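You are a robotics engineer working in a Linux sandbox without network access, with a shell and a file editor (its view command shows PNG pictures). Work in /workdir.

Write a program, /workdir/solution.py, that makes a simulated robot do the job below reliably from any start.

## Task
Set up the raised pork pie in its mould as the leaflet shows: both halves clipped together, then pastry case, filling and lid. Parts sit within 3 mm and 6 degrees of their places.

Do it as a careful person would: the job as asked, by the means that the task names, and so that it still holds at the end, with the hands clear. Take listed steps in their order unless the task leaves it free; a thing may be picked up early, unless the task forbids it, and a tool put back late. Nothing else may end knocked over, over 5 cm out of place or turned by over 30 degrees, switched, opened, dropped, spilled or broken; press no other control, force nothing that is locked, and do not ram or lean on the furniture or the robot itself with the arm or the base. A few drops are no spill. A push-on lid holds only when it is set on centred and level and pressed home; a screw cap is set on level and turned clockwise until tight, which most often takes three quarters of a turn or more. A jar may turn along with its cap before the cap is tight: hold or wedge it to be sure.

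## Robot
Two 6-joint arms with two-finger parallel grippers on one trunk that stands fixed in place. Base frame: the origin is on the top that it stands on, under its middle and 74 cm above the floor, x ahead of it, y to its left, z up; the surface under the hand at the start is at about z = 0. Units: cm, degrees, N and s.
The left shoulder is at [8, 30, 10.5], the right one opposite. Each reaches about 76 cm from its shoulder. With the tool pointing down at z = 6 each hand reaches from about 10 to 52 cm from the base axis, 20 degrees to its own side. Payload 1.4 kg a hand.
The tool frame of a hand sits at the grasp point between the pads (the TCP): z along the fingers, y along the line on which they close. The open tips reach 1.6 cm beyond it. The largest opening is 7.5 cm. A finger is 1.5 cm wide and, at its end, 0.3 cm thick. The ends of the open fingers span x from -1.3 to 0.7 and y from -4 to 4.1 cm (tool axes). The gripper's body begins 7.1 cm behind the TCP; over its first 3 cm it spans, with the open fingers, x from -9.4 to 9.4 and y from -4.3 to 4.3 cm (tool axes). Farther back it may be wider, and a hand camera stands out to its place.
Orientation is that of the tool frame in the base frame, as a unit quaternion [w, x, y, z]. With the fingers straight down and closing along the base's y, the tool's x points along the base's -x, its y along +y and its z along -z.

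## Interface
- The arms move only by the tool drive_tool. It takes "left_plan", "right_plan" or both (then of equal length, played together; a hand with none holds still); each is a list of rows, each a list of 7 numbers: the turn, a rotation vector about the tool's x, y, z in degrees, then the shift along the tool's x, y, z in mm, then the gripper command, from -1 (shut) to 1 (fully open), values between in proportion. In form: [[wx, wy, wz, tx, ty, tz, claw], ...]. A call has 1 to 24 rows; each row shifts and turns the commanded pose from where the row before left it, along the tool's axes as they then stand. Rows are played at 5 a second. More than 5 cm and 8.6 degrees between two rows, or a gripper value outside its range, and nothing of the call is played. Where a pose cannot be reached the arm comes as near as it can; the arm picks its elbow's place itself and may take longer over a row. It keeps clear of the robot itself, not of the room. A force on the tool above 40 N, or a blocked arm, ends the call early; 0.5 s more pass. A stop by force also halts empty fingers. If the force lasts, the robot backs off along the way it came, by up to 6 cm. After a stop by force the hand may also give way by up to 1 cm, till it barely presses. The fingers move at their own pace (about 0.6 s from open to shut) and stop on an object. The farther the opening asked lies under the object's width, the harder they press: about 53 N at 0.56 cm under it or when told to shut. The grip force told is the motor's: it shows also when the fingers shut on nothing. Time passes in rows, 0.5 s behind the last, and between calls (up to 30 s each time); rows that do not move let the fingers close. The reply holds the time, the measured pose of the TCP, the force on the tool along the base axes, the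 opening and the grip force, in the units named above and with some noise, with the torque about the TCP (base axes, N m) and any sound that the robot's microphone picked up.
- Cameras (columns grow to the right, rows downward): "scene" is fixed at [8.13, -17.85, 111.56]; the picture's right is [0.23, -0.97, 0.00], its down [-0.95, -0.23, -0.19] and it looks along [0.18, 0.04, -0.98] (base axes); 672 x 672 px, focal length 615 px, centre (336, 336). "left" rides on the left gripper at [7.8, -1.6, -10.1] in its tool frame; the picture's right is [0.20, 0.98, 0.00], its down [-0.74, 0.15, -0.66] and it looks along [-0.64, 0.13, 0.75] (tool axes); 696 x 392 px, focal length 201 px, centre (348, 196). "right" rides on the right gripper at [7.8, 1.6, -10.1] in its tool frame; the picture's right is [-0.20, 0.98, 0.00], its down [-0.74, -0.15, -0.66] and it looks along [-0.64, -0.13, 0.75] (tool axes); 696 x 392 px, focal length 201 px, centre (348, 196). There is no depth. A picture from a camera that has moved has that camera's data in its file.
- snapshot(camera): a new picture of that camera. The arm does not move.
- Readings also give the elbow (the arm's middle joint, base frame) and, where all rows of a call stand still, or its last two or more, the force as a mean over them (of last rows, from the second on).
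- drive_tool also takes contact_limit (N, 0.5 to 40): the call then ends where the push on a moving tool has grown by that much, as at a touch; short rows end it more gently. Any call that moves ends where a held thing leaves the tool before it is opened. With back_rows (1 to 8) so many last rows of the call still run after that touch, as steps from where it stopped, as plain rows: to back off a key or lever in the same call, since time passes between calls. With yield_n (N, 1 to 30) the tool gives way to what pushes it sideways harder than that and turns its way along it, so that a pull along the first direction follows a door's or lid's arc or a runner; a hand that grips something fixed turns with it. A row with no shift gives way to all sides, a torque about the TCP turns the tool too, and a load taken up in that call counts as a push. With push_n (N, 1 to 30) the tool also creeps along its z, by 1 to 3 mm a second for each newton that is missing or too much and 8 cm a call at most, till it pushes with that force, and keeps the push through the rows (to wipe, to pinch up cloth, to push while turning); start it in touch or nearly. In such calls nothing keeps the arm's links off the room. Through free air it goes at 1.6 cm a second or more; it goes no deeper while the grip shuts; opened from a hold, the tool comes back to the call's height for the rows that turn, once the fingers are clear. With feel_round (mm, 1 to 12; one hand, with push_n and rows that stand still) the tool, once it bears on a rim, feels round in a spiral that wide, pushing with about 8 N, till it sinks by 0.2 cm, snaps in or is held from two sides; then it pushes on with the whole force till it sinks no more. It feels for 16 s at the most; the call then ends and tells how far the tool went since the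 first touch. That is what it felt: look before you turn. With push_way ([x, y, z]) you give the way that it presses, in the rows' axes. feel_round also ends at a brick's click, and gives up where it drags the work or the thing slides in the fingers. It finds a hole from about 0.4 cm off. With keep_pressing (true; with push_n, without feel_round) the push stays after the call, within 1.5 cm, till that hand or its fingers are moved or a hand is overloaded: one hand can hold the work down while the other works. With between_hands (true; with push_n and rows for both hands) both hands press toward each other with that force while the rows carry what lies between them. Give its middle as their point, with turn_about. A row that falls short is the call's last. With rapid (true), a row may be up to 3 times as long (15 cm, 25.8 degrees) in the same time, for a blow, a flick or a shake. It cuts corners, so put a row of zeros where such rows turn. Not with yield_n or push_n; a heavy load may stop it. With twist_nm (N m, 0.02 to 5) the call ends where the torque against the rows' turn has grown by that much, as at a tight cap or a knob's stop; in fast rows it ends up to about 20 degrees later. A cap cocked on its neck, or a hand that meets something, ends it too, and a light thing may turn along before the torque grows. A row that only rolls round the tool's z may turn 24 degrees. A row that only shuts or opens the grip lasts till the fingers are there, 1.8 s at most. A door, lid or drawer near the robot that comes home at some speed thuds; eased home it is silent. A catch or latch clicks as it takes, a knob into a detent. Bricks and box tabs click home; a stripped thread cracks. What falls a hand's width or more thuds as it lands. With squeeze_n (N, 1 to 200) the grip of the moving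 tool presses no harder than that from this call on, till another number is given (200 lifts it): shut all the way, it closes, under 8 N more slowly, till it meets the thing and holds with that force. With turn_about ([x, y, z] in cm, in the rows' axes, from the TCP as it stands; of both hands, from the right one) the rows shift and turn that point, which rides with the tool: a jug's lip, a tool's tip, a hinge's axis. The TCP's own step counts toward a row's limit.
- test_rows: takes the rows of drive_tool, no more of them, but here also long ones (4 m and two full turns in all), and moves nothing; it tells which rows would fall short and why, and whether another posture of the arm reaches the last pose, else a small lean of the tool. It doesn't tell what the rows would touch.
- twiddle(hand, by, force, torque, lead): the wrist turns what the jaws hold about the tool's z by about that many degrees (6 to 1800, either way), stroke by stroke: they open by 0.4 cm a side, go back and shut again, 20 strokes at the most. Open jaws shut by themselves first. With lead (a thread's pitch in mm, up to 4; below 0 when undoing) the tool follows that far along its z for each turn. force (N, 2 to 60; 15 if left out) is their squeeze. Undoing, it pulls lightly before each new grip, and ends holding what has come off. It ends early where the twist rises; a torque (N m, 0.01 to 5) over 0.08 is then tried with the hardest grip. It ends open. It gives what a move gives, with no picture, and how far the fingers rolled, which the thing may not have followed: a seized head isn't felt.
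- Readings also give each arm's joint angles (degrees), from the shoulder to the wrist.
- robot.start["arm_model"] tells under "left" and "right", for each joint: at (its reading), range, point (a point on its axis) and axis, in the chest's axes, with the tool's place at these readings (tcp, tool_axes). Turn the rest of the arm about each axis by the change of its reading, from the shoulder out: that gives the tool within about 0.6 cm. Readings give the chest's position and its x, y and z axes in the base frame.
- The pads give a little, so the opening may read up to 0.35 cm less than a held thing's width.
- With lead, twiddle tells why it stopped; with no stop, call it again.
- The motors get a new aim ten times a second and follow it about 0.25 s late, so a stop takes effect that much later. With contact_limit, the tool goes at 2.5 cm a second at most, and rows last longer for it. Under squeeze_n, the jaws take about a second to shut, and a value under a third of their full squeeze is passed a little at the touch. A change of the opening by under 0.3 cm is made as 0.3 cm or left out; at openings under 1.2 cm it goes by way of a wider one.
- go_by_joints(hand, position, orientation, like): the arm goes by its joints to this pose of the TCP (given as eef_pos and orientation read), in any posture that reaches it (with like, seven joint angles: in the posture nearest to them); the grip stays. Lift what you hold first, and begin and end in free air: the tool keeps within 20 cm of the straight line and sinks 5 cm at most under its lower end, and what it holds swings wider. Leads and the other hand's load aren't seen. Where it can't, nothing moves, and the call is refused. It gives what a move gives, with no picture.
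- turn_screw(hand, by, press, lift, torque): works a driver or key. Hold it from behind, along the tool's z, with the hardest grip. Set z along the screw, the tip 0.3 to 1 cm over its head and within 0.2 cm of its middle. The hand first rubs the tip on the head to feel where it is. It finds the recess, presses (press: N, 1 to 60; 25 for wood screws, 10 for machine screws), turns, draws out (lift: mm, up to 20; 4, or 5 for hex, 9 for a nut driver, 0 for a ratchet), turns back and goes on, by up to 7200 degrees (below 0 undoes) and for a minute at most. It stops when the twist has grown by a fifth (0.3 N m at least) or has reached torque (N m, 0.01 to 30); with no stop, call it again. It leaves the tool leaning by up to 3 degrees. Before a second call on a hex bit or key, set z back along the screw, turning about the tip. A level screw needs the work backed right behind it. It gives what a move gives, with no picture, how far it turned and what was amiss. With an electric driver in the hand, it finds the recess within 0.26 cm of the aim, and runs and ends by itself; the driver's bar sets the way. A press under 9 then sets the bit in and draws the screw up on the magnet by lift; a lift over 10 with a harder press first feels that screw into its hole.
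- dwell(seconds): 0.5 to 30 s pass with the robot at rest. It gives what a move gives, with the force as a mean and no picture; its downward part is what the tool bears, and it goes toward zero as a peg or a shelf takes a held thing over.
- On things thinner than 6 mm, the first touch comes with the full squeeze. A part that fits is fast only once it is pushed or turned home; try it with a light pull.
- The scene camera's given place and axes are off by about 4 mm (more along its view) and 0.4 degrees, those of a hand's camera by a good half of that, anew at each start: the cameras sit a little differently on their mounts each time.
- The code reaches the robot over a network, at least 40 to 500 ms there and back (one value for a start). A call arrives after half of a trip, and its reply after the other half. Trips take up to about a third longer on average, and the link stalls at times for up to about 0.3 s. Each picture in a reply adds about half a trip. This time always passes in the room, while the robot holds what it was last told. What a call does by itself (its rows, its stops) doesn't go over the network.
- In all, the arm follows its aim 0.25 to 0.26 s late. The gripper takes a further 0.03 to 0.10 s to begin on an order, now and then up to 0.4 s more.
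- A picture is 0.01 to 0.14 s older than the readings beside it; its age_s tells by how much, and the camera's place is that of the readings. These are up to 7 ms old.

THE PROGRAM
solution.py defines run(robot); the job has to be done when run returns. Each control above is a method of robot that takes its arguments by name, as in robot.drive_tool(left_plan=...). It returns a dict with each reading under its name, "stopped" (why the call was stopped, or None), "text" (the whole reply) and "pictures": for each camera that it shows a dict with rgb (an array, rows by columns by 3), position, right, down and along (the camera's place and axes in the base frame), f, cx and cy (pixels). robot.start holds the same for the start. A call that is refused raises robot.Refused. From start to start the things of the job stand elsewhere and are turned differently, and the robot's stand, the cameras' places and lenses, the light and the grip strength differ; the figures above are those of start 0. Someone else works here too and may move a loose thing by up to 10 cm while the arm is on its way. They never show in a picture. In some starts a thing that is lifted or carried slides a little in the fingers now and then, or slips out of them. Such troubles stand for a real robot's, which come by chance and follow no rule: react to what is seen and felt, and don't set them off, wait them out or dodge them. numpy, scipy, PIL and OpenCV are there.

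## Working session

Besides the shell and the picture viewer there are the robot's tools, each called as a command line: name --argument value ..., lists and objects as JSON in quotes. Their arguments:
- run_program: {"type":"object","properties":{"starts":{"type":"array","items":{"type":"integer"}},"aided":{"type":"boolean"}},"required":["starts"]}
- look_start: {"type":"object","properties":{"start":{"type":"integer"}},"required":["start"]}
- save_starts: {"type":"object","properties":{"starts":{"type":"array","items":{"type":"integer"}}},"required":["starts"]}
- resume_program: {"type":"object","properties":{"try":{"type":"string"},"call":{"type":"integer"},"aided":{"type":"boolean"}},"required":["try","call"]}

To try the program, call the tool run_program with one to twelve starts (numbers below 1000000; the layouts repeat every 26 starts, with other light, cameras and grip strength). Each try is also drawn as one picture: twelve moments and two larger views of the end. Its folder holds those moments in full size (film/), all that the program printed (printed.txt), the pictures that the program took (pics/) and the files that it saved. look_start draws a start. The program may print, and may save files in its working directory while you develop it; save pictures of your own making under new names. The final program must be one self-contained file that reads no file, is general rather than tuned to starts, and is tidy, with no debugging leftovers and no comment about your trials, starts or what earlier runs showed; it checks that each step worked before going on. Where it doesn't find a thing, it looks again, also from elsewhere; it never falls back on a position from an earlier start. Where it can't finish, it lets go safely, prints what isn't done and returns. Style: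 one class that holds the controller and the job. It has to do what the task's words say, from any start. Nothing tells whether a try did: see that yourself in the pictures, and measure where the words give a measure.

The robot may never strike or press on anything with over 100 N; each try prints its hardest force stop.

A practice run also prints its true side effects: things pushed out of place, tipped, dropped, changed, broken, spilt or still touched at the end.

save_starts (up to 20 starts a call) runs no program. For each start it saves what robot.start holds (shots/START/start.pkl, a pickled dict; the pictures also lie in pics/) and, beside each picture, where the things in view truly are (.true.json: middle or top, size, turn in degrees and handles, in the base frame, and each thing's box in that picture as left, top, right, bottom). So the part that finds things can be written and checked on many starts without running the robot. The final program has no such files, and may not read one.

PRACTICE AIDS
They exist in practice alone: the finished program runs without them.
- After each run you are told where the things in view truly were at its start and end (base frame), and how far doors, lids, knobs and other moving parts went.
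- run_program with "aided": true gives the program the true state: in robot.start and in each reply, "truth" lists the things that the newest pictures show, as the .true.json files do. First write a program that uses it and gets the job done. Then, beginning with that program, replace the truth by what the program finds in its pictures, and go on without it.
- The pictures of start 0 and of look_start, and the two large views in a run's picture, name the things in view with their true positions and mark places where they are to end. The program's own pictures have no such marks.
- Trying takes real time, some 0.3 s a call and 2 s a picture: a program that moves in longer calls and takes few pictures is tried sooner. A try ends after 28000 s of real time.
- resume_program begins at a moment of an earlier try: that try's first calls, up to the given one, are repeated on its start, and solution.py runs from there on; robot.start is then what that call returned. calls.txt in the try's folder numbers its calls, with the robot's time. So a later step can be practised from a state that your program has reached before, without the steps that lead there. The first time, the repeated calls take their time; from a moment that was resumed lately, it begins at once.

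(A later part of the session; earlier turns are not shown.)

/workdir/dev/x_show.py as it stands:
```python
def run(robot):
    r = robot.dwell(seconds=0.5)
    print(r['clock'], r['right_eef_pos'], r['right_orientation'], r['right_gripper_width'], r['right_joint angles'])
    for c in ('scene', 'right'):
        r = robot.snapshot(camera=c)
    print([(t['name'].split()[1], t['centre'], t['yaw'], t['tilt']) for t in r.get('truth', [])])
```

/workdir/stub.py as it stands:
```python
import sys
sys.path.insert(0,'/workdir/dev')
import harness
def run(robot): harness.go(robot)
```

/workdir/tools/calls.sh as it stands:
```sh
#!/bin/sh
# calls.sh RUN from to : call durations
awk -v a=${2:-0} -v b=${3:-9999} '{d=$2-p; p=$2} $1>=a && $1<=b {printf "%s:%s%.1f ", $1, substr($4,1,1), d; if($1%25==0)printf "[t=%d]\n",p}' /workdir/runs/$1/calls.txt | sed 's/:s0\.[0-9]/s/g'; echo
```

View /tmp/a.png

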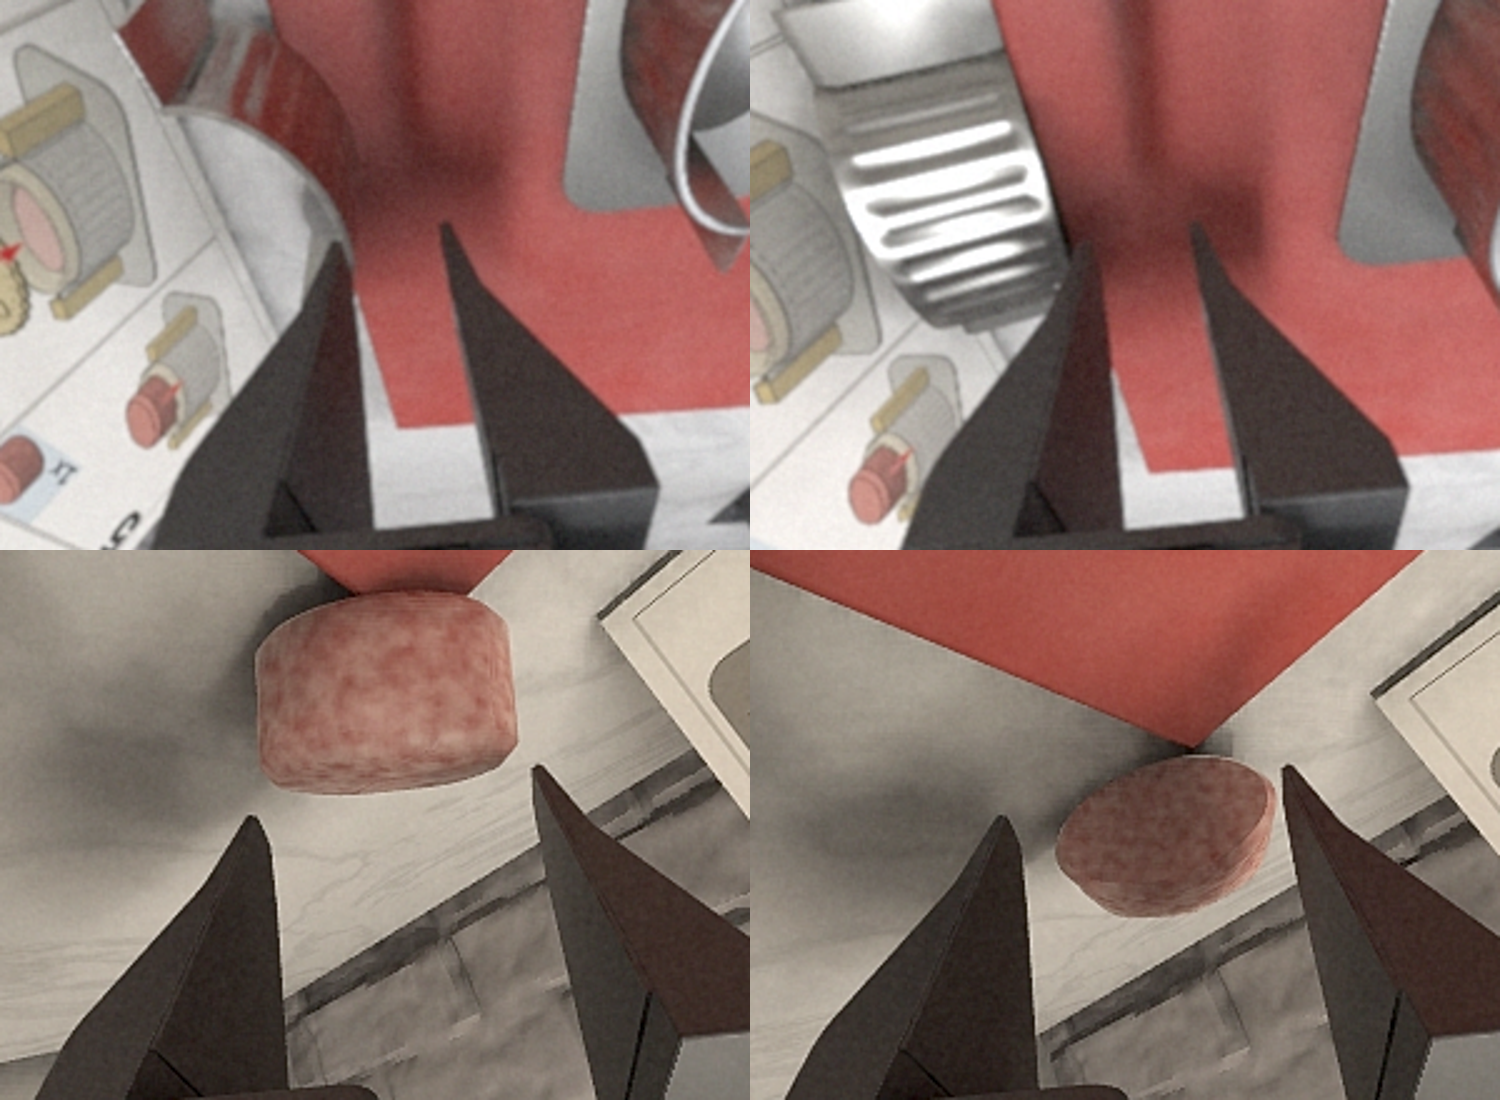

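```bash
cd /workdir; cat src/d_see.py
```

```text
# ---------------------------------------------------------------- the job

PEGS = [shift(13, -9.5, BOARD_TOP), shift(-13, -9.5, BOARD_TOP)]  # on the board, as the clips stand
PLATE, BOSS, REST = 0.3, 0.4, 0.8  # heights of the base's plate, the boss on it and the lid's rest
LID_REST = shift(20, -0.5, BOARD_TOP + REST)
BOARD_POINTS = np.vstack([surface_points(solid(*pieces), spacing) for spacing, pieces in [
    (0.5, [block(x - 0.4, x + 0.4, -9.8, -9.2, 1.5, 3.5) for x in (-13, 13)]),
    (0.8, [block(17.5, 22.5, -2, 1, 1.5, 2.3)]),
    (0.8, [block(-28, 28, y, y + 0.01, 1.49, 1.5) for y in (-14, 14)]),
    (0.8, [block(x, x + 0.01, -14, 14, 1.49, 1.5) for x in (-28, 28)])]])
POLE_POINTS, FOOT_POINTS, LINK_POINTS = (
    surface_points(mesh, 2.0) for mesh in (POLE, FOOT, solid(block(-5.5, 5.5, -5.5, 5.5, -5, 30))))
FOODS = (CASE, FILLING, LID)
PLACES = {HALF.name: shift(z=PLATE), CLIP.name: shift(x=6.15, z=PLATE),  # on the base, or opposite
          CASE.name: shift(z=PLATE + BOSS), FILLING.name: shift(z=PLATE + BOSS + 0.6),
          LID.name: shift(z=PLATE + BOSS + 5.6 - LID.mouth)}
BERTHS = (100, 115, 130)  # bearings at which an arm may be parked
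RESTING = (0.6, 0.6, 0.03, 0.4, 0.4, 8)  # spreads of a pose: cm along and degrees about x, y, z
CLOSE = (0.3, 0.3, 0.04, 1, 1, 4)
LOOSE = (0.3, 0.3, 0.3, 4, 4, 4)
ASKEW = (1, 1, 1, 12, 12, 12)
FLAT = (0.3, 0.3, 0.01, 0.05, 0.05, 3)
TURNING = (0.3, 0.3, 0.01, 0.05, 0.05, 10)
WIDE = (0.6, 0.6, 0.01, 0.05, 0.05, 5)
SNUG = (0.04, 0.04, 0.01, 0.05, 0.05, 0.5)
FIXED = np.full(6, 1e-3)
SURE, LIKELY = 0.3, 0.37  # ratings from which a thing counts as seen: where expected, and anywhere
EXACT = (1.5, 1, 1)  # edge searches: their reach in pixels, round by round
NEAR = (3, 2, 1.5, 1, 1, 1)
FAR = (8, 6, 4, *NEAR)


class Setback(Exception):
    """A step did not work; the job looks again and goes on from what it finds."""


class PieMaker:
    """Drives the two arms and does the job."""

    def __init__(self, robot):
        self.robot = robot
        self.gains = {camera: white_balance(picture['rgb'])
                      for camera, picture in robot.start['pictures'].items()}
        self.hands = [self.new_hand(side) for side in ('right', 'left')]
        self.board = None
        self.tried_grips = []  # on the part that is next
        self.mirages = []  # (kind, place) of what a closer look did not bear out
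        self.base = Record(kind=BASE, pose=None, placed=False)
        self.parts = [Record(kind=sort, pose=None, placed=False, tries=0, doubts=0, put_in=False,
                             left_at=None, fell=None)
                      for sort in (HALF, HALF, CLIP, CLIP, CASE, FILLING, LID)]

    def new_hand(self, side):
        """An arm's state. True joints = read + offset; read joints settle at aim + sag."""
        start = self.robot.start
        hand = Record(side=side, arm=arm_geometry(start, side), offset=np.zeros(6), sag=np.zeros(6),
                      usual_sag=np.zeros(6), opening=WIDEST, part=None, sunk=False, bumped=False,
                      mounts=[], sightings=[])
        self.take_readings(hand, start)
        hand.aim, hand.berth = hand.read.copy(), self.beside_foot(hand, BERTHS[1])
        camera = view_of(start['pictures'][side], self.gains[side])
        hand.mount = hand.given_mount = inv(hand.pose) @ camera.pose
        self.calibrate_mount(hand, camera)
        return hand

    def other(self, hand):
        return self.hands[hand is self.hands[0]]

    def take_readings(self, hand, reply):
        pose, orientation = frame(reply[hand.side + '_eef_pos']), reply[hand.side + '_orientation']
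        pose[:3, :3] = Rotation.from_quat(np.roll(orientation, -1)).as_matrix()
        hand.read = joints_for(hand.arm, pose)
        hand.pose = tool_at(hand.arm, hand.read + hand.offset)
        hand.width = reply[hand.side + '_gripper_width']

    # ------------------------------------------------------------ seeing

    def snapshot(self, camera):
        return view_of(self.robot.snapshot(camera=camera)['pictures'][camera], self.gains[camera])

    def ground(self, points):
        """Height of the table, the board, the lid's rest or the base under each point."""
        heights = BOARD_TOP * (np.abs(apply(inv(self.board), points)[..., :2]) < (28, 14)).all(-1)
        on_rest = apply(inv(self.board @ LID_REST), points)[..., :2]
        heights += REST * (np.abs(on_rest) < (2.5, 1.5)).all(-1)
        if self.base.pose is not None:
            on_base = apply(inv(self.base.pose), points)[..., :2]
            heights += PLATE * (np.abs(on_base) < (8, 4.5)).all(-1)
            heights += BOSS * (norm(on_base / (4.3, 2.9)) < 1)
        return heights

    def standing(self, leave_out=()):
        """The parts that are known and not in a hand."""
        return [part for part in [self.base] + self.parts if part.pose is not None
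                and not any(part is other for other in [*leave_out, *(h.part for h in self.hands)])]

    def robot_covers(self, looking=None):
        """Rough shapes of the arms and the camera's pole, for what they hide."""
        covers = [(POLE, np.eye(4))]
        for hand in self.hands:
            pieces = self.arm_covers(hand, hand.read + hand.offset)
            covers += pieces[:3] if hand is looking else pieces
        return covers

    def arm_covers(self, hand, joints):
        upper, fore, _, tool = links_at(hand.arm, joints)
        foot = frame(hand.arm.foot)
        return ([(FOOT_PLATE, foot), (FOOT, foot), (UPPER_ARM, upper), (FOREARM, fore)]
                + [(mesh, tool @ at) for mesh, at in self.hand_covers(hand)])

    @staticmethod
    def hand_covers(hand):
        return [(HAND_COVER, np.eye(4))] + [(cover, shift(y=side * (hand.width / 2 - 0.05)))
                                            for side, cover in FINGER_COVERS.items()]

    def focus(self, view, parts):
        """Lets all but these parts count as hiding what is behind them."""
        view.blockers = view.covers + [(part.kind.mesh, part.pose) for part in self.standing(parts)]
        view.mask = None

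    def find_board(self, view):
        """The red board's pose from a picture, or None."""
        red = cv2.morphologyEx((is_red(view.image) > 0.9).astype(np.uint8), cv2.MORPH_OPEN,
                               np.ones((7, 7)))
        count, labels, stats, _ = cv2.connectedComponentsWithStats(red)
        if count < 2:
            return None
        areas = stats[1:, cv2.CC_STAT_AREA]
        rows, columns = np.nonzero(np.isin(labels, 1 + np.flatnonzero(areas > 0.06 * areas.max())))
        rays = np.c_[(np.c_[columns, rows] - view.centre) / view.focal, np.ones(len(rows))]
        rays = rays @ view.pose[:3, :3].T
        points = view.pose[:3, 3] + rays * (BOARD_TOP - view.pose[2, 3]) / rays[:, 2:]
        centre, size, angle = cv2.minAreaRect(points[:, :2].astype(np.float32))
        angle = (angle + 90 * (size[0] < size[1])) % 180 - 180
        guesses = [frame((*centre, 0), (0, 0, angle + turn)) @ shift(x, y) for turn in (0, -4, 4)
                   for x in (0, max(size) / 2 - 28, 28 - max(size) / 2)
                   for y in (0, min(size) / 2 - 14, 14 - min(size) / 2)]
        bodies = [body(BOARD_ROUGH, guess, (3, 3, 1, 0.3, 0.3, 5)) for guess in guesses]
        for one in bodies:
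            fit(view, [one], (8, 6, 4, 3, 2, 1.5))
        best = max(bodies, key=lambda one: one.support)
        return levelled(best.pose, 0) if best.support > 0.25 else None

    def register(self, view, unsure):
        """Corrects the camera's pose by the board; gives the board's fit."""
        self.focus(view, [self.base] if self.base.pose is not None else [])
        reaches = np.maximum(2.5, unsure * np.array([16, 12, 9, 6, 4, 3]))
        fit(view, [body(BOARD_ROUGH, self.board, FIXED)], reaches, view.camera)
        board = body(BOARD, self.board, FIXED)
        fit(view, [board], (2, 1.5, 1), view.camera)
        return board

    def pin_down(self, view):
        """The board's long edges leave the camera free along them; the mould pins it down."""
        marks = [self.base] + [part for part in self.parts if part.placed]
        self.focus(view, marks)
        found, tries = view.pose, []
        for along in np.arange(-3, 3.1, 0.6):
            view.pose = view.camera.pose = frame(along * self.board[:3, 0]) @ found
            bodies = [body(part.kind.mesh, part.pose, SNUG) for part in marks]
            bodies.append(body(BOARD, self.board, FIXED))
            fit(view, bodies, (4, 2.5, 1.5, 1), view.camera)
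            merit = sum((one.agreement - 0.25).sum() for one in bodies)
            tries.append((merit - 3 * apart(found, view.pose)[0] ** 2, view.pose))
        view.pose = view.camera.pose = max(tries, key=lambda entry: entry[0])[1]

    def follow(self, view, parts, doubt, searches):
        """Fits parts along with the board and the camera, by the best of some edge searches."""
        self.focus(view, parts)
        start, tries = view.pose, []
        for reaches in searches:
            view.pose = view.camera.pose = start
            bodies = [body(part.kind.mesh, part.pose, doubt) for part in parts]
            bodies.append(body(BOARD, self.board, FIXED))
            fit(view, bodies, reaches, view.camera)
            tries.append((sum(one.support for one in bodies), view.pose, bodies))
        _, view.pose, bodies = max(tries, key=lambda entry: entry[0])
        view.camera.pose = view.pose
        for part, found in zip(parts, bodies):
            part.support, part.shown = found.support, found.shown
            if found.support > 0.25 and found.shown > 0.12:
                self.relocate(part, found.pose)

    def relocate(self, part, pose):
        """Notes a new pose of a thing. What is on the base goes with it."""
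        if part is self.base and part.pose is not None:
            for other in self.standing([part]):
                if other.placed or self.is_down(other):
                    other.pose = pose @ inv(part.pose) @ other.pose
        part.pose = pose

    def scene_view(self, anew=False):
        view = self.snapshot('scene')
        view.blockers = view.covers = self.robot_covers()
        if anew:
            board = self.find_board(view)
            if board is None:
                raise Setback('the board is not in sight')
            self.board = board
        view.camera = body(BOARD, view.pose, (0.7, 0.7, 0.7, 0.5, 0.5, 0.5), view.pose)
        self.register(view, 0.4)
        return view

    def at_rest(self, sort, pose):
        """Where a thing that is let down at this pose comes to rest."""
        if sort is BASE:
            return levelled(pose, BOARD_TOP)
        for turn in range(5):
            if is_flat(pose):
                pose = laid_flat(pose, apply(pose, sort.centre))
            points = apply(pose, sort.points)
            ground = self.ground(points)
            lifts = ground - points[:, 2]
            pose = shift(z=lifts.max()) @ pose
            if turn == 4 or (is_flat(pose) and np.ptp(ground) == 0):
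                break
            centre = apply(pose, sort.centre)
            planes = ConvexHull(np.c_[points[:, :2] - centre[:2], lifts][lifts > lifts.max() - 2],
                                qhull_options='QJ').equations
            planes = planes[planes[:, 2] > 0.8]
            normal = planes[np.argmin(-planes[:, 3] / planes[:, 2]), :3] if len(planes) else UP
            if normal[2] > 0.9999:
                break
            pose = swung(pose, centre, UP, normal)
        return pose @ sort.flips[-1] if pose[2, 2] < -0.5 else pose

    def resting_fit(self, view, sort, guesses, wary=False):
        """The best fit of a resting thing near one of the guesses, also tipped over the edge.

        A wary fit gives nothing for what has been taken for that thing in vain before.
        """
        def rated(pose, doubt, reach):
            found = rated_fit(view, sort, pose, doubt, reach)
            found.rating *= not (wary and self.is_mirage(sort, found.pose))
            return found

        poses = []
        for guess in guesses:
            centre = apply(guess, sort.centre)
            flat = laid_flat(guess, centre)
            place = apply(inv(self.board), centre)[:2]
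            outward = self.board[:3, :2] @ (np.sign(place) * (np.abs(place) > (26.5, 12.5)))
            for start in (flat, guess, frame(outward) @ flat, frame(-outward) @ flat):
                pose = self.at_rest(sort, start)
                if all(np.dot(apart(pose, other), (2, 0.25)) > 1 for other in poses):
                    poses.append(pose)
        fits = sorted((rated(pose, RESTING, 0.7) for pose in poses), key=lambda one: -one.rating)
        poses = [self.at_rest(sort, found.pose) for found in fits[:3]]
        return max((rated(pose, FLAT if is_flat(pose) else CLOSE, 0.35) for pose in poses),
                   key=lambda one: one.rating)

    def search(self, view, part, centre, radius):
        """Looks for a part all round a point; gives its best fit, or None."""
        spots = apply(self.board, [(3.625 * x, 3.75 * y, 0) for x in range(-14, 15)
                                   for y in range(-8, 5)])
        spots = spots[(spots[:, 0] > 8) & (np.abs(spots - centre)[:, :2] < radius + 2).all(1)]
        spots[:, 2] = self.ground(spots)
        self.focus(view, [part])
        spots = spots[in_sight(view, spots + (0, 0, 3), view.covers)]
        if not len(spots):
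            return None
        floors = [(BOARD_ROUGH, self.board)]
        if part is not self.base and self.base.pose is not None:
            floors += [(PLATE_MESH, self.base.pose), (BOSS_MESH, self.base.pose)]
        known = [(mesh, pose) for mesh, pose in view.blockers if mesh is not PLATE_MESH]
        view.mask, best, wary = unexplained(view, known, floors), None, radius > 20
        for spacing in (3.6, 1.2):
            guesses = likely_poses(view, part.kind, spots, spacing, self.at_rest,
                                   8 if radius > 8 else 4)
            if wary:
                guesses = [pose for pose in guesses if not self.is_mirage(part.kind, pose)]
            if not guesses:
                break
            found = self.resting_fit(view, part.kind, guesses, wary)
            best = found if not best or found.rating > best.rating else best
            if best.rating > 0.55:
                break
            spots = np.vstack([apply(pose, part.kind.centre) + square_grid(1.2, 1.2)
                               for pose in guesses[:3 if radius > 8 else 1]])
            spots[:, 2] = self.ground(spots)
        return best

    def is_mirage(self, sort, pose):
        return any(other is sort and norm(apply(pose, sort.centre) - place) < 3
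                   for other, place in self.mirages)

    def first_guess(self, part):
        """Where the board has a place for a part, else None."""
        if part.kind is CLIP:
            return self.board @ PEGS[part is self.parts[3]]
        if part.kind is LID:
            return self.board @ LID_REST
        return self.board @ shift(z=BOARD_TOP) if part.kind is BASE else None

    def take_stock(self, view):
        """Checks everything in a picture, and searches for what is missing."""
        loose = [part for part in [self.base] + self.to_do()[::-1]
                 if not self.is_down(part) and not any(part is hand.part for hand in self.hands)]
        missing = []
        for part in loose:
            guess = part.pose if part.pose is not None else self.first_guess(part)
            self.focus(view, [part])
            found = guess is not None and rated_fit(view, part.kind, guess, RESTING, 0.4)
            if found and found.rating >= SURE:
                if part.pose is None or apart(part.pose, found.pose)[0] > 0.8:
                    self.relocate(part, found.pose)
            elif part.pose is None or found.shown > 0.7:
                missing.append(part)
                if part is not self.base:
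                    part.pose = None
        for part in missing:
            found = self.search(view, part, self.board[:3, 3], 44)
            if found and found.rating >= LIKELY:
                self.relocate(part, found.pose)
        for part in self.unlocked(HALF, CLIP, CASE, LID):
            if part.doubts < 2:
                self.check_stay(view, part)

    def check_stay(self, view, part):
        """Has a placed part looked at again if it shows better somewhere else."""
        self.focus(view, [part])
        here = rated_fit(view, part.kind, part.pose, FLAT, 0.2)
        if here.support > 0.55 or here.shown < 0.18:
            return
        stray = self.search(view, part, part.pose[:3, 3], 14)
        if (stray and stray.rating > max(0.4, 1.2 * here.support)
                and norm(apply(stray.pose - part.pose, part.kind.centre)) > 1):
            print(f'The {part.kind.name} seems to have left its place.')
            part.placed, part.doubts = False, part.doubts + 1

    def look(self, hand, *stages):
        """Takes a picture from a hand, and updates the hand and what it holds.

        Each stage, given as (parts, doubt, searches), then updates the poses of those parts.
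        """
        view = self.snapshot(hand.side)
        view.pose = hand.pose @ hand.mount
        view.covers = self.robot_covers(looking=hand)
        if hand.part is None and hand.width > 5 and len(hand.mounts) < 5:
            self.calibrate_mount(hand, view)
        view.riders = [(mesh, inv(hand.mount) @ at) for mesh, at in self.hand_covers(hand)]
        if hand.part:
            self.check_hold(hand, view)
            view.riders.append((hand.mesh, inv(hand.mount) @ hand.hold))
        moved = np.abs(hand.read - hand.sightings[-1][0]).max() if hand.sightings else math.inf
        unsure = 0.25 + 0.75 * ramp(moved, 3, 40)
        view.camera = body(BOARD, view.pose, unsure * np.array([1, 1, 1, 3.5, 3.5, 3.5]),
                           hand.pose @ shift(z=-13))
        support = self.register(view, unsure).support
        if unsure > 0.5 and self.is_over_base(hand.pose, 11):
            self.pin_down(view)
        for parts, doubt, searches in stages:
            if parts:
                self.follow(view, parts, doubt, searches)
        self.locate(hand, view.pose @ inv(hand.mount))
        if support > SURE:
            self.learn_errors(hand)
        return view

    @staticmethod
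    def learn_errors(hand):
        """Notes how the readings are off in this posture, to foresee that in others."""
        arm = hand.arm
        error = (hand.pose - tool_at(arm, hand.read))[:3, 3]
        hand.sightings.append((hand.read, hand.offset, error))
        arm.stretch = span_at(arm, hand.read + hand.offset) - span_at(arm, hand.read)
        arm.bias = joints_for(arm, hand.pose, arm.stretch) - hand.read

    def is_over_base(self, pose, radius):
        return self.base.pose is not None and norm((pose - self.base.pose)[:2, 3]) < radius

    @staticmethod
    def locate(hand, pose):
        """Notes where the tool truly is."""
        hand.pose, hand.offset = pose, joints_for(hand.arm, pose) - hand.read

    def watch_mould(self, hand, anew=False):
        """Looks from a hand at the base, and at the halves and the case if they are on it."""
        self.look(hand, ([self.base], WIDE, [NEAR, FAR]) if anew else ([self.base], FLAT, [NEAR]),
                  ([self.base] + self.placed(HALF) + self.placed(CASE), SNUG, [EXACT]))

    @staticmethod
    def on_its_own(part):
        """The stage of a look that follows one loose part."""
        return [part], FLAT if is_flat(part.pose) else CLOSE, [NEAR, FAR]

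    def calibrate_mount(self, hand, view):
        """Finds where the camera sits on the hand from the outlines of the open fingers."""
        view.pose = hand.mount
        fingers = [body(FINGERS[side], shift(y=side * hand.width / 2), FIXED)
                   for side in (1, -1)]
        view.blockers = [(HAND_COVER, shift(z=1.9))]
        fit(view, fingers, (4, 3, 2, 1.5, 1, 1),
            body(BOARD, hand.given_mount, (0.2, 0.15, 0.4, 0.1, 0.1, 0.1), view.pose, view.pose))
        if min(finger.support for finger in fingers) > (0.4 if hand.mounts else 0.3):
            hand.mounts.append(view.pose[:3, 3])
            hand.mount = hand.given_mount.copy()
            hand.mount[:3, 3] = np.median(hand.mounts, axis=0)
        view.pose = hand.pose @ hand.mount

    def check_hold(self, hand, view):
        """Measures how the part sits in the fingers, where it may have twisted or slid down."""
        sort, pads = hand.part.kind, hand.pose @ shift(x=-0.5, z=0.8)
        view.blockers = [(part.kind.mesh, part.pose) for part in self.standing()]
        if sort.squeeze < 10:
            ratio = (hand.width + 0.08) / hand.grip.width
            hand.mesh = squashed(sort.mesh, hand.grasp[1, :3], ratio)

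        def attempt(origin, drop=0.0, swing=0.0, roll=0.0, twist=(0, 0, 0)):
            slide = frame(-drop * self.way_out(hand.pose)) @ pads @ spin(y=swing) @ inv(pads)
            slide = turned_about(slide, pads[:3, 3], roll * self.way_out(hand.pose))
            held = body(hand.mesh, slide @ origin.guess, sort.play, pads,
                        start=pads @ spin(*twist) @ inv(pads) @ slide @ origin.pose)
            fit(view, [held], (2.5, 1.5, 1, 1))
            held.slip = origin.slip + abs(drop) + abs(swing) / 4 + abs(roll) / 8
            strain = rotvec(inv(pads) @ held.pose @ inv(held.guess) @ pads) / sort.play[3:]
            telling = 0.15 + ramp(np.abs(held.rates[:, 2]), 1, 6)
            held.merit = (telling @ (held.agreement - 0.2) * (0.93 if held.slip else 1)
                          - 0.8 * held.slip - 0.3 * strain @ strain)
            return held

        def best(origin, changes):
            return max([origin] + [attempt(origin, **change) for change in changes],
                       key=lambda held: held.merit)

        drops = [dict(drop=drop) for drop in (-0.3, 0.25, -0.6, 0.5, 0.75, 1, 1.25, 1.5, 1.8)]
        twists = [dict(twist=way * turn) for turn in np.diag(sort.play[3:]) for way in (1.3, -1.3)]
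        if sort in (CASE, FILLING):
            twists += [dict(roll=-5.5), dict(roll=5.5)]
        held = attempt(Record(guess=hand.pose @ hand.grasp, pose=hand.pose @ hand.hold, slip=0))
        held = best(held, twists if hand.sunk else twists + drops)
        if (hand.bumped or held.slip) and not hand.sunk and sort is not FILLING:
            held = best(held, [dict(swing=swing, drop=drop) for swing in (-12, -8, -4, 4, 8, 12)
                               for drop in (0, -0.3)])
        held = best(held, twists if hand.sunk else twists + drops[:2])
        hand.support = held.support
        if held.support > 0.2:
            hand.hold, hand.grasp = inv(hand.pose) @ held.pose, inv(hand.pose) @ held.guess

    def is_near_place(self, part, limits):
        return (part is not self.base and part.pose is not None and self.base.pose is not None
                and np.less(self.misfit(part), limits).all())

    def is_at_mould(self, part):
        return self.is_near_place(part, (6, 45) if part.kind in FOODS else (3, 25))

    def is_down(self, part):
        """Whether a part has gone into its place, even if it is a little off."""
        return self.is_near_place(part, (0.7, 10))

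    def seated_fit(self, view, part):
        """The best fit of a part that is half hidden in its place, or perched above it."""
        sort, place = part.kind, self.place_near(part.kind, part.pose)

        def best(starts, doubt, reach):
            fits = [rated_fit(view, sort, start, doubt, reach) for start in starts]
            return max(fits, key=lambda one: one.support * one.tinted * min(one.shown, 0.35))

        starts = [place @ shift(*by) for by in ((0, 0), (0.3, 0), (-0.3, 0), (0, 0.3), (0, -0.3))]
        starts += [place @ spin(z=yaw) for yaw in (-7, 7) if sort in (CASE, FILLING)]
        down = best([levelled(part.pose, place[2, 3]), *starts], FLAT, 0.2)
        if sort not in FOODS and down.support < 0.5 and down.shown > 0.25:
            outward = (0, 0.5, 0) if sort is HALF else (0.5, 0, 0)
            starts = [place @ frame(aside + outward, (0, 0, yaw)) for aside in square_grid(1, 0.5)
                      for yaw in (-12, -6, 0, 6, 12)]
            astray = best(starts, FLAT, 0.2)
            down = astray if astray.support > 1.28 * down.support and astray.shown > 0.35 else down
        starts = [shift(z=up) @ down.pose for up in (0.7, 1.5, 2.5)]
        perched = best([part.pose, *starts], LOOSE, 0.4)
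        found = perched if perched.support > max(1.3 * down.support, 0.42) else down
        found.rating = (found.support + sort.allowance) * found.tinted ** 2
        if sort is FILLING and found is down:
            for case in self.placed(CASE):
                on_the_rim = tint_share(view, is_meat, apply(case.pose, oval(4.2, 2.8, 5.6)))
                found.rating *= ramp(on_the_rim, 0.45, 0.22)
        return found

    @staticmethod
    def askew_fit(view, sort, pose, height):
        """A good fit of a thing that is caught on something up to so high over a pose; or None."""
        middle = apply(pose, sort.mesh.middle)
        starts = [frame(aside + up * UP) @ turned_about(pose, middle, turn)
                  for aside in square_grid(1.5, 1.5) for up in np.arange(1, height + 1.1, 1.4)
                  for turn in square_grid(18, 18)]
        for doubt, reach, count in ((ASKEW, 0.9, 16), (ASKEW, 0.7, 5), (LOOSE, 0.4, 1)):
            fits = sorted((rated_fit(view, sort, start, doubt, reach) for start in starts),
                          key=lambda found: -found.rating)
            starts = [found.pose for found in fits[:count]]
        return fits[0] if fits[0].rating > 0.4 else None

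    def facing_fit(self, view, part, pose):
        """The best fit of a clip, whose outline is much the same however it is turned."""
        known = self.first_guess(part) if part.left_at is None else part.left_at

        def merit(found):
            gap, angle = apart(known, found.pose)
            return found.support + clip_looks(view, found.pose) + 0.15 * (gap < 1 and angle < 15)

        turns = range(0, 360, 90)
        if abs(pose[2, 2]) > 0.7:
            turns = heading(known) - heading(pose) + np.arange(0, 360, 20)
        poses = [set_on(CLIP.mesh, pose @ end @ spin(z=turn), lowest(CLIP.mesh, pose))
                 for end in (np.eye(4), shift(z=5.6) @ spin(y=180)) for turn in turns]
        return max((rated_fit(view, CLIP, other, TURNING, 0.3) for other in poses), key=merit)

    def inspect(self, hand, part):
        """Finds a part in a close picture, also if it has been moved or has fallen."""
        sort = part.kind
        at_mould = self.is_at_mould(part) and (part.put_in or sort is not HALF)
        view = self.look(hand, ([self.base] if at_mould else [], FLAT, [NEAR, FAR]))
        self.focus(view, [part])
        found = first = (self.seated_fit(view, part) if at_mould
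                         else self.resting_fit(view, sort, [part.pose]))
        searches = [(0.5, lambda: self.search(view, part, part.pose[:3, 3], 3)),
                    (0.4, lambda: rated_fit(view, sort, part.pose, LOOSE, 0.6)),
                    (0.5, lambda: at_mould and sort in FOODS and self.askew_fit(
                        view, sort, self.place_near(sort, part.pose), sort.mouth)),
                    (0.4, lambda: self.search(view, part, part.pose[:3, 3], 12)),
                    (0.4, lambda: not at_mould and self.askew_fit(view, sort, found.pose, 0))]
        for enough, search in searches:
            other = found.rating < enough and search()
            if other and other.rating > 1.15 * found.rating:
                found = other
        if found.rating < SURE or self.is_taken(part, found.pose):
            self.give_up_on(part, 'is not where it was')
        part.pose = found.pose
        if found is not first or not at_mould:
            if sort is CLIP:
                part.pose = self.facing_fit(view, part, part.pose).pose
            self.follow(view, *self.on_its_own(part))
            self.locate(hand, view.pose @ inv(hand.mount))
        return view

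    def is_taken(self, part, pose):
        """Whether what is seen at this pose is the part's twin."""
        return any(norm(apply(pose - twin.pose, part.kind.centre)) < 1
                   for twin in self.standing([part]) if twin.kind is part.kind)

    def give_up_on(self, part, reason, *guesses):
        """Drops what was taken for a part, so that the next search looks elsewhere first."""
        for pose in (part.pose, *guesses):
            self.mirages.append((part.kind, apply(pose, part.kind.centre)))
        part.pose = None
        raise Setback(f'the {part.kind.name} {reason}')
```

```bash
cd /workdir; cat dev/inject.json; echo '{"max": 3, "until": "clip"}' > dev/inject.json; cp stub.py solution.py; cat src/c_vision.py
```

```text
{"max":30}
# ---------------------------------------------------------------- pictures

def white_balance(rgb):
    """Gains that make the light, nearly colourless parts of a picture grey."""
    pixels = rgb[::4, ::4].reshape(-1, 3).astype(np.float32)
    bright = pixels.max(1)
    pale = pixels[(bright > 70) & (bright < 245) & (pixels.min(1) > 0.65 * bright)]
    gains = np.median(pale.mean(1, keepdims=True) / pale, axis=0) if len(pale) > 50 else np.ones(3)
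    return gains.astype(np.float32)


def view_of(picture, gains):
    """A picture with its camera.

    `riders` (in the camera's frame) and `blockers` hide what is behind them; a `mask` does, too.
    """
    pose = frame(picture['position'])
    u, _, w = np.linalg.svd(np.array([picture['right'], picture['down'], picture['along']]).T)
    pose[:3, :3] = u @ w
    image = cv2.GaussianBlur(picture['rgb'].astype(np.float32) * gains, (0, 0), 0.6)
    return Record(pose=pose, focal=picture['f'], image=image, riders=[], blockers=[], mask=None,
                  centre=np.array([picture['cx'], picture['cy']]) - 0.5)


def pixels_of(view, points):
    """Where points of the camera's frame lie in the picture."""
    return points[..., :2] / np.maximum(points[..., 2:], 0.5) * view.focal + view.centre


def sample(image, pixels):
    pixels = pixels.astype(np.float32)
    return cv2.remap(image, pixels[..., 0], pixels[..., 1], cv2.INTER_LINEAR,
                     borderMode=cv2.BORDER_REPLICATE)


def hidden_by(mesh, pose, points):
    """Which points lie behind the mesh; both are given in the camera's frame."""
    hidden = np.zeros(len(points), bool)
    near = norm(np.cross(unit(points), apply(pose, mesh.middle))) < mesh.radius
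    if near.any():
        facing = mesh.normals @ inv(pose)[:3, 3] - mesh.levels > 1e-3
        triangles = apply(pose, mesh.corners)[mesh.faces[facing]]
        shares = np.linalg.inv(triangles.transpose(0, 2, 1)).reshape(-1, 3) @ points[near].T
        shares = shares.reshape(len(triangles), 3, near.sum())
        behind = shares.sum(1) > 1 + 0.12 / norm(points[near])
        hidden[near] = ((shares.min(1) > 0) & behind).any(0)
    return hidden


def in_sight(view, points, blockers):
    """Which points of the room show in the picture."""
    to_camera = inv(view.pose)
    points = apply(to_camera, points)
    pixels = pixels_of(view, points)
    limits = np.array(view.image.shape[1::-1]) - 4
    shown = (points[:, 2] > 2) & (pixels > 3).all(1) & (pixels < limits).all(1)
    if view.mask is not None:
        shown[shown] = view.mask[tuple(pixels[shown].round().astype(int).T[::-1])] > 0
    for mesh, pose in view.riders + [(mesh, to_camera @ pose) for mesh, pose in blockers]:
        shown[shown] = ~hidden_by(mesh, pose, points[shown])
    return shown


def outline(view, mesh, pose, step=3.0):
    """Points, `step` pixels apart, and directions along the edges that face the camera."""
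    eye = apply(inv(pose), view.pose[:3, 3])
    facing = (mesh.normals @ eye > mesh.levels)[mesh.sides]
    drawn = facing[:, 0] != facing[:, 1]
    if not mesh.rim_only:
        drawn |= mesh.sharp & facing.any(1)
    starts, ends = mesh.corners[mesh.edges[drawn]].transpose(1, 0, 2)
    lengths = norm(ends - starts) * view.focal / np.maximum(norm((starts + ends) / 2 - eye), 8)
    along = np.r_[0, np.cumsum(lengths)]
    marks = np.arange(step / 2, along[-1], step)
    edge = np.searchsorted(along, marks) - 1
    points = starts[edge] + ((marks - along[edge]) / lengths[edge])[:, None] * (ends - starts)[edge]
    directions = unit(ends - starts)[edge]
    outward = mesh.normals[mesh.sides[drawn]].sum(1)[edge]
    directions[(np.cross(points - eye, directions) * outward).sum(1) < 0] *= -1
    unhidden = ~hidden_by(mesh, inv(view.pose) @ pose, apply(inv(view.pose) @ pose, points))
    return points[unhidden], directions[unhidden]


def edge_normals(view, pose, points, directions):
    """The outline's points in the camera's frame, and its outward normals in the picture."""
    pose = inv(view.pose) @ pose
    points = apply(pose, points)
    return points, unit(np.cross(points, directions @ pose[:3, :3].T)[:, :2])


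def nearest_edges(view, pixels, normals, reach, cue):
    """How far along each normal the best edge lies, and how clear it is (0 to 1)."""
    steps = np.arange(-2 * reach - 3, 2 * reach + 3.01, 0.5)
    line = pixels[:, None] + steps[:, None] * normals[:, None]
    aside = normals[:, None, ::-1] * (1, -1)
    colours = sum(sample(view.image, line + side * aside) for side in (-1, 0, 1)) / 3
    slope = norm(colours[:, 2:] - colours[:, :-2])
    before, here, after = slope[:, 2:-4], slope[:, 3:-3], slope[:, 4:-2]
    clarity = here / (here + 8) * ((here >= before) & (here > after) & (here > 2.5))
    if cue:
        clarity = clarity * cue(colours[:, :-8], colours[:, 8:])
    steps = steps[4:-4]
    best = np.arange(len(pixels)), (clarity * np.exp(-0.5 * (steps / reach) ** 2)).argmax(1)
    curve = np.minimum(before[best] - 2 * here[best] + after[best], -1e-3)
    between = np.clip(0.25 * (before[best] - after[best]) / curve, -0.25, 0.25)
    return steps[best[1]] + between, clarity[best]


def body(mesh, pose, doubt, pivot=None, start=None):
    """An unknown pose: `doubt` is its spread along and about the axes of the pivot frame."""
    if pivot is None:
        pivot = frame(apply(pose, mesh.middle))
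    return Record(mesh=mesh, guess=pose, pose=pose if start is None else start, pivot=pivot,
                  weight=1 / np.square(doubt), support=0.0, shown=0.0, agreement=np.zeros(0),
                  rates=np.zeros((0, 6)))


def pixel_rates(view, mover, points, normals):
    """How far the points move along the normals for each cm and degree of the mover."""
    to_pivot = inv(mover.pivot) @ view.pose
    rates = np.c_[normals, -(normals * points[:, :2]).sum(1) / points[:, 2]]
    rates = rates * (view.focal / points[:, 2:]) @ to_pivot[:3, :3].T
    return np.c_[rates, np.radians(np.cross(apply(to_pivot, points), rates))]


def fit(view, bodies, reaches, camera=None):
    """Moves the bodies, and the camera if it is given as one, till outlines and edges agree.

    Each body is left with its `support` by edges and the share of its outline that is `shown`.
    """
    movers = bodies + ([camera] if camera else [])
    weights = np.concatenate([mover.weight for mover in movers])
    for turn, reach in enumerate(reaches):
        if turn % 3 == 0:
            for one in bodies:
                points, directions = outline(view, one.mesh, one.pose)
                others = [(other.mesh, other.pose) for other in bodies if other is not one]
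                shown = in_sight(view, apply(one.pose, points), view.blockers + others)
                one.outline = points[shown], directions[shown]
                one.shown, one.support = shown.sum() / max(len(shown), 1), 0.0
        seen, rates, offsets, clarities = [], [], [], []
        for index, one in enumerate(bodies):
            if len(one.outline[0]) < 4:
                continue
            points, normals = edge_normals(view, one.pose, *one.outline)
            offset, clarity = nearest_edges(view, pixels_of(view, points), normals, reach,
                                            one.mesh.cue)
            rate = np.zeros((len(points), len(weights)))
            rate[:, 6 * index:6 * index + 6] = pixel_rates(view, one, points, normals)
            if camera:
                rate[:, -6:] = -pixel_rates(view, camera, points, normals)
            seen.append(one)
            rates.append(rate)
            offsets.append(offset)
            clarities.append(clarity)
        if not seen:
            return
        rate, offset, clarity = (np.concatenate(rows) for rows in (rates, offsets, clarities))
        strays = [inv(one.pivot) @ one.pose @ inv(one.guess) @ one.pivot for one in movers]
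        stray = np.concatenate([np.r_[pose[:3, 3], rotvec(pose)] for pose in strays])
        step = np.zeros(len(weights))
        for scale in (1, 0.6, 0.4):
            trust = clarity / (reach * (1 + ((offset - rate @ step) / (scale * reach)) ** 2)) ** 2
            step = np.linalg.solve((rate.T * trust) @ rate + np.diag(weights),
                                   (rate.T * trust) @ offset - weights * stray)
        for mover, move in zip(movers, step.reshape(-1, 6)):
            mover.pose = mover.pivot @ frame(move[:3], move[3:]) @ inv(mover.pivot) @ mover.pose
        if camera:
            view.pose = camera.pose
        for one, rate, offset, clarity in zip(seen, rates, offsets, clarities):
            one.agreement = clarity * np.exp(-0.5 * ((offset - rate @ step) / 0.7) ** 2)
            one.support, one.rates = one.agreement.mean(), rate


def tint_share(view, tint, points):
    """How many of the points that show have the colour."""
    points = points[in_sight(view, points, view.blockers)]
    if not len(points):
        return 0.0
    pixels = pixels_of(view, apply(inv(view.pose), points))
    return float(tint(sample(view.image, pixels[None])).mean())


def unexplained(view, known, floors):
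    """A mask of the picture without the known things, the floors' borders and other long lines.

    The floors are the board, and after it what lies flat on it.
    """
    mask = np.ones(view.image.shape[:2], np.float32)
    to_camera = inv(view.pose)
    for mesh, pose in view.riders + [(mesh, to_camera @ pose) for mesh, pose in known]:
        corners = apply(pose, mesh.corners)
        if corners[:, 2].min() > 1:
            hull = cv2.convexHull(pixels_of(view, corners).round().astype(np.int32))
            cv2.fillConvexPoly(mask, hull, 0)
    for mesh, pose in floors:
        border = apply(to_camera @ pose, outline(view, mesh, pose, step=1.5)[0])
        for pixel in pixels_of(view, border[border[:, 2] > 1]).round().astype(int).tolist():
            cv2.circle(mask, pixel, 1, 0, -1)
    length = 17 * view.focal / min(norm((floors[0][1] - view.pose)[:3, 3]), 1.3 * view.pose[2, 3])
    lines = cv2.HoughLinesP(cv2.Canny(np.clip(view.image, 0, 255).astype(np.uint8), 25, 50), 1,
                            math.pi / 720, int(0.5 * length), None, length, 6)
    for x0, y0, x1, y1 in [] if lines is None else lines.reshape(-1, 4).tolist():
        cv2.line(mask, (x0, y0), (x1, y1), 0, 2)
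    return cv2.erode(mask, np.ones((3, 3)))


def edge_maps(view, blur):
    """How clear the edges are in each of eight directions."""
    dx, dy = (cv2.Sobel(view.image, cv2.CV_32F, *order) / 8 for order in ((1, 0), (0, 1)))
    slopes = np.array([norm(dx * math.cos(angle) + dy * math.sin(angle))
                       for angle in np.arange(8) * math.pi / 8])
    strongest = slopes.max(0) + 1e-6
    clarity = ramp(slopes / strongest, 0.75, 0.97) * ramp(strongest, 2, 16) ** 0.7 * view.mask
    return np.array([cv2.GaussianBlur(layer, (0, 0), blur) for layer in clarity.astype(np.float32)])


def likely_poses(view, kind, spots, spacing, at_rest, count):
    """The poses near the spots, standing or lying, that best explain edges and colours."""
    to_camera = inv(view.pose)
    scale = view.focal / norm(np.mean(spots, axis=0) - view.pose[:3, 3])
    edges = edge_maps(view, blur=max(1.0, 0.22 * scale))
    tint = kind.tint(view.image) * view.mask
    limits = np.array(tint.shape[::-1]) - 1

    def lookup(points, offsets):
        pixels = pixels_of(view, points + (offsets @ to_camera[:3, :3].T)[:, None])
        return tuple(np.clip(pixels.round().astype(int), 0, limits).transpose(2, 0, 1)[::-1])

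    promise = (cv2.GaussianBlur(edges.sum(0), (0, 0), 2 * scale)
               * cv2.GaussianBlur(tint, (0, 0), 2 * scale))
    promise = promise[lookup(apply(to_camera, [(0, 0, 3)]), spots)][:, 0]
    edges -= 0.7 * edges.mean(0)
    grid = square_grid(spacing / 2, 0.4)
    inner = kind.points[::len(kind.points) // 25]
    found = []
    for spot, rest in itertools.product(spots[np.argsort(-promise)[:4 * count]], kind.rests):
        for yaw in range(0, 360 // len(kind.twins if rest[2, 2] > 0.5 else kind.flips), 10):
            flat = frame(spot, (0, 0, yaw)) @ rest @ frame(-kind.centre)
            poses = [at_rest(kind, flat)]
            if spacing > 2 and not is_flat(poses[0]):
                poses.append(set_on(kind.mesh, flat, BOARD_TOP))
            for pose in poses:
                rim = outline(view, kind.mesh, pose, 0.6 * scale)
                points, normals = edge_normals(view, pose, *rim)
                layers = np.round(np.arctan2(*normals.T[::-1]) * 8 / math.pi).astype(int) % 8
                scores = edges[(layers, *lookup(points, grid))].sum(1) / max(len(points), 1)
                scores *= 0.1 + tint[lookup(apply(to_camera @ pose, inner), grid)].mean(1)
                found.append((scores.max(), frame(grid[scores.argmax()]) @ pose))
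    best = []
    for _, pose in sorted(found, key=lambda entry: -entry[0]):
        if all(gap > 1.5 or angle > 25 for gap, angle in (apart(pose, other) for other in best)):
            best.append(pose)
            if len(best) == count:
                break
    return best


def rated_fit(view, kind, guess, doubt, reach):
    """A guess refined by edges up to `reach` cm off, with a `rating` between 0 and 1."""
    scale = view.focal / norm(guess[:3, 3] - view.pose[:3, 3])
    found = body(kind.mesh, guess, doubt)
    fit(view, [found], np.maximum(1, reach * scale * np.array([1, 0.7, 0.5, 0.3, 0.15, 0])))
    inner = apply(found.pose, kind.mesh.middle + 0.92 * (kind.points[::7] - kind.mesh.middle))
    found.tinted = min(1, tint_share(view, kind.tint, inner) / kind.tinted)
    found.rating = found.support * min(1, found.shown / 0.6) * found.tinted
    return found


def colours_on(view, pose, points):
    return sample(view.image, pixels_of(view, apply(inv(view.pose) @ pose, points)))


def is_pale_brass(colour):
    return ramp(colour[..., 1] / (colour[..., 0] + 1), 0.55, 0.75) * is_brass(colour)


def clip_looks(view, pose):
    """How well a clip at this pose explains the picture, by its dark slot and its nearer end.

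    The cap mirrors the light if it is on top and is of one colour otherwise; the foot is open.
    """
    eye = apply(inv(pose), view.pose[:3, 3])
    side, end = np.sign(eye[0]), np.sign(eye[2] - 2.8)
    stripes = [np.linspace((0.8 * side, y, 2.5), (0.8 * side, y, 4.8), 8) for y in (0, -0.45, 0.45)]
    middle, *flanks = colours_on(view, pose, stripes).mean((1, 2)) + 1
    merit = -0.15 * side * ramp(1 - middle / min(flanks), 0.08, 0.3)
    face = square_grid(1, 0.5) * (0.5, 0.33, 0) + (2.8 + 2.8 * end) * UP
    colours = colours_on(view, pose, [face])[0]
    if abs(pose[2, 2]) > 0.7:
        corners = colours_on(view, pose, [oblong(-0.65, 0.65, -0.45, 0.45, face[0, 2])])
        capped = ramp(is_pale_brass(colours).mean(), 0.15, 0.6)
        return merit + 0.2 * is_pale_brass(corners).mean() + 0.3 * end * (capped - 0.5)
    capped = ramp(norm(colours.std(0)) / (norm(colours.mean(0)) + 10), 0.17, 0.1)
    telling = (ramp(abs(unit(eye - face.mean(0))[2]), 0.35, 0.6)
               * in_sight(view, apply(pose, face), view.blockers).all())
    return merit + 0.3 * telling * end * (capped - 0.5)
```

run_program --starts '[2013,245]' --aided true

```text
start 2013: the program ran to its end; ended at 213 s after 75 calls; force stops 0; side effects: none; picture: runs/071_start2013/film.png
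truly, at the start (base frame, cm): mould half middle [27.2, -3.0, 4.1], turned -90.0 degrees; mould half middle [42.9, -18.6, 4.1], turned 95.0 degrees; mould clip middle [19.5, -9.0, 4.3], turned -90.0 degrees; mould clip middle [19.5, -35.0, 4.3], turned -90.0 degrees; pastry case middle [38.2, -38.2, 4.3], turned 165.0 degrees; pork filling middle [15.7, -42.1, 3.6], turned 149.0 degrees; pastry lid middle [28.5, -42.0, 3.7], turned -90.0 degrees; mould base middle [29.0, -22.0, 1.9], turned -90.0 degrees; red prep board middle [29.0, -22.0, 1.8], turned -90.0 degrees
truly, at the end (base frame, cm): mould half middle [30.8, -22.0, 4.4], turned -87.0 degrees; mould half middle [27.3, -22.2, 4.4], turned 93.0 degrees; mould clip middle [19.5, -9.0, 4.3], turned -90.0 degrees; pastry case middle [38.2, -38.2, 4.3], turned 165.0 degrees; pastry lid middle [28.5, -42.0, 3.7], turned -90.0 degrees; mould base middle [29.0, -22.0, 1.9], turned -90.0 degrees; red prep board middle [29.0, -22.0, 1.8], turned -90.0 degrees; pork pie leaflet middle [57.3, -24.9, 13.3], turned -93.0 degrees
FAILED SystemExit('far enough')

start 245: the program ran to its end; ended at 191 s after 69 calls; force stops 0; side effects: none; picture: runs/071_start245/film.png
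truly, at the start (base frame, cm): mould half middle [27.2, -3.0, 4.1], turned -90.0 degrees; mould half middle [42.9, -18.6, 4.1], turned 95.0 degrees; mould clip middle [19.5, -9.0, 4.3], turned -90.0 degrees; mould clip middle [19.5, -35.0, 4.3], turned -90.0 degrees; pastry case middle [38.2, -38.2, 4.3], turned 165.0 degrees; pork filling middle [15.7, -42.1, 3.6], turned 149.0 degrees; pastry lid middle [28.5, -42.0, 3.7], turned -90.0 degrees; mould base middle [29.0, -22.0, 1.9], turned -90.0 degrees; red prep board middle [29.0, -22.0, 1.8], turned -90.0 degrees
truly, at the end (base frame, cm): mould half middle [30.8, -22.1, 4.4], turned -90.0 degrees; mould half middle [27.4, -22.0, 4.4], turned 90.0 degrees; mould clip middle [19.5, -9.0, 4.3], turned -90.0 degrees; mould clip middle [19.5, -35.0, 4.3], turned -90.0 degrees; pastry case middle [38.2, -38.2, 4.3], turned 165.0 degrees; pastry lid middle [28.5, -42.0, 3.7], turned -90.0 degrees; mould base middle [29.0, -22.0, 1.9], turned -90.0 degrees; red prep board middle [29.0, -22.0, 1.8], turned -90.0 degrees; pork pie leaflet middle [57.3, -24.9, 13.3], turned -93.0 degrees
FAILED SystemExit('far enough')
```

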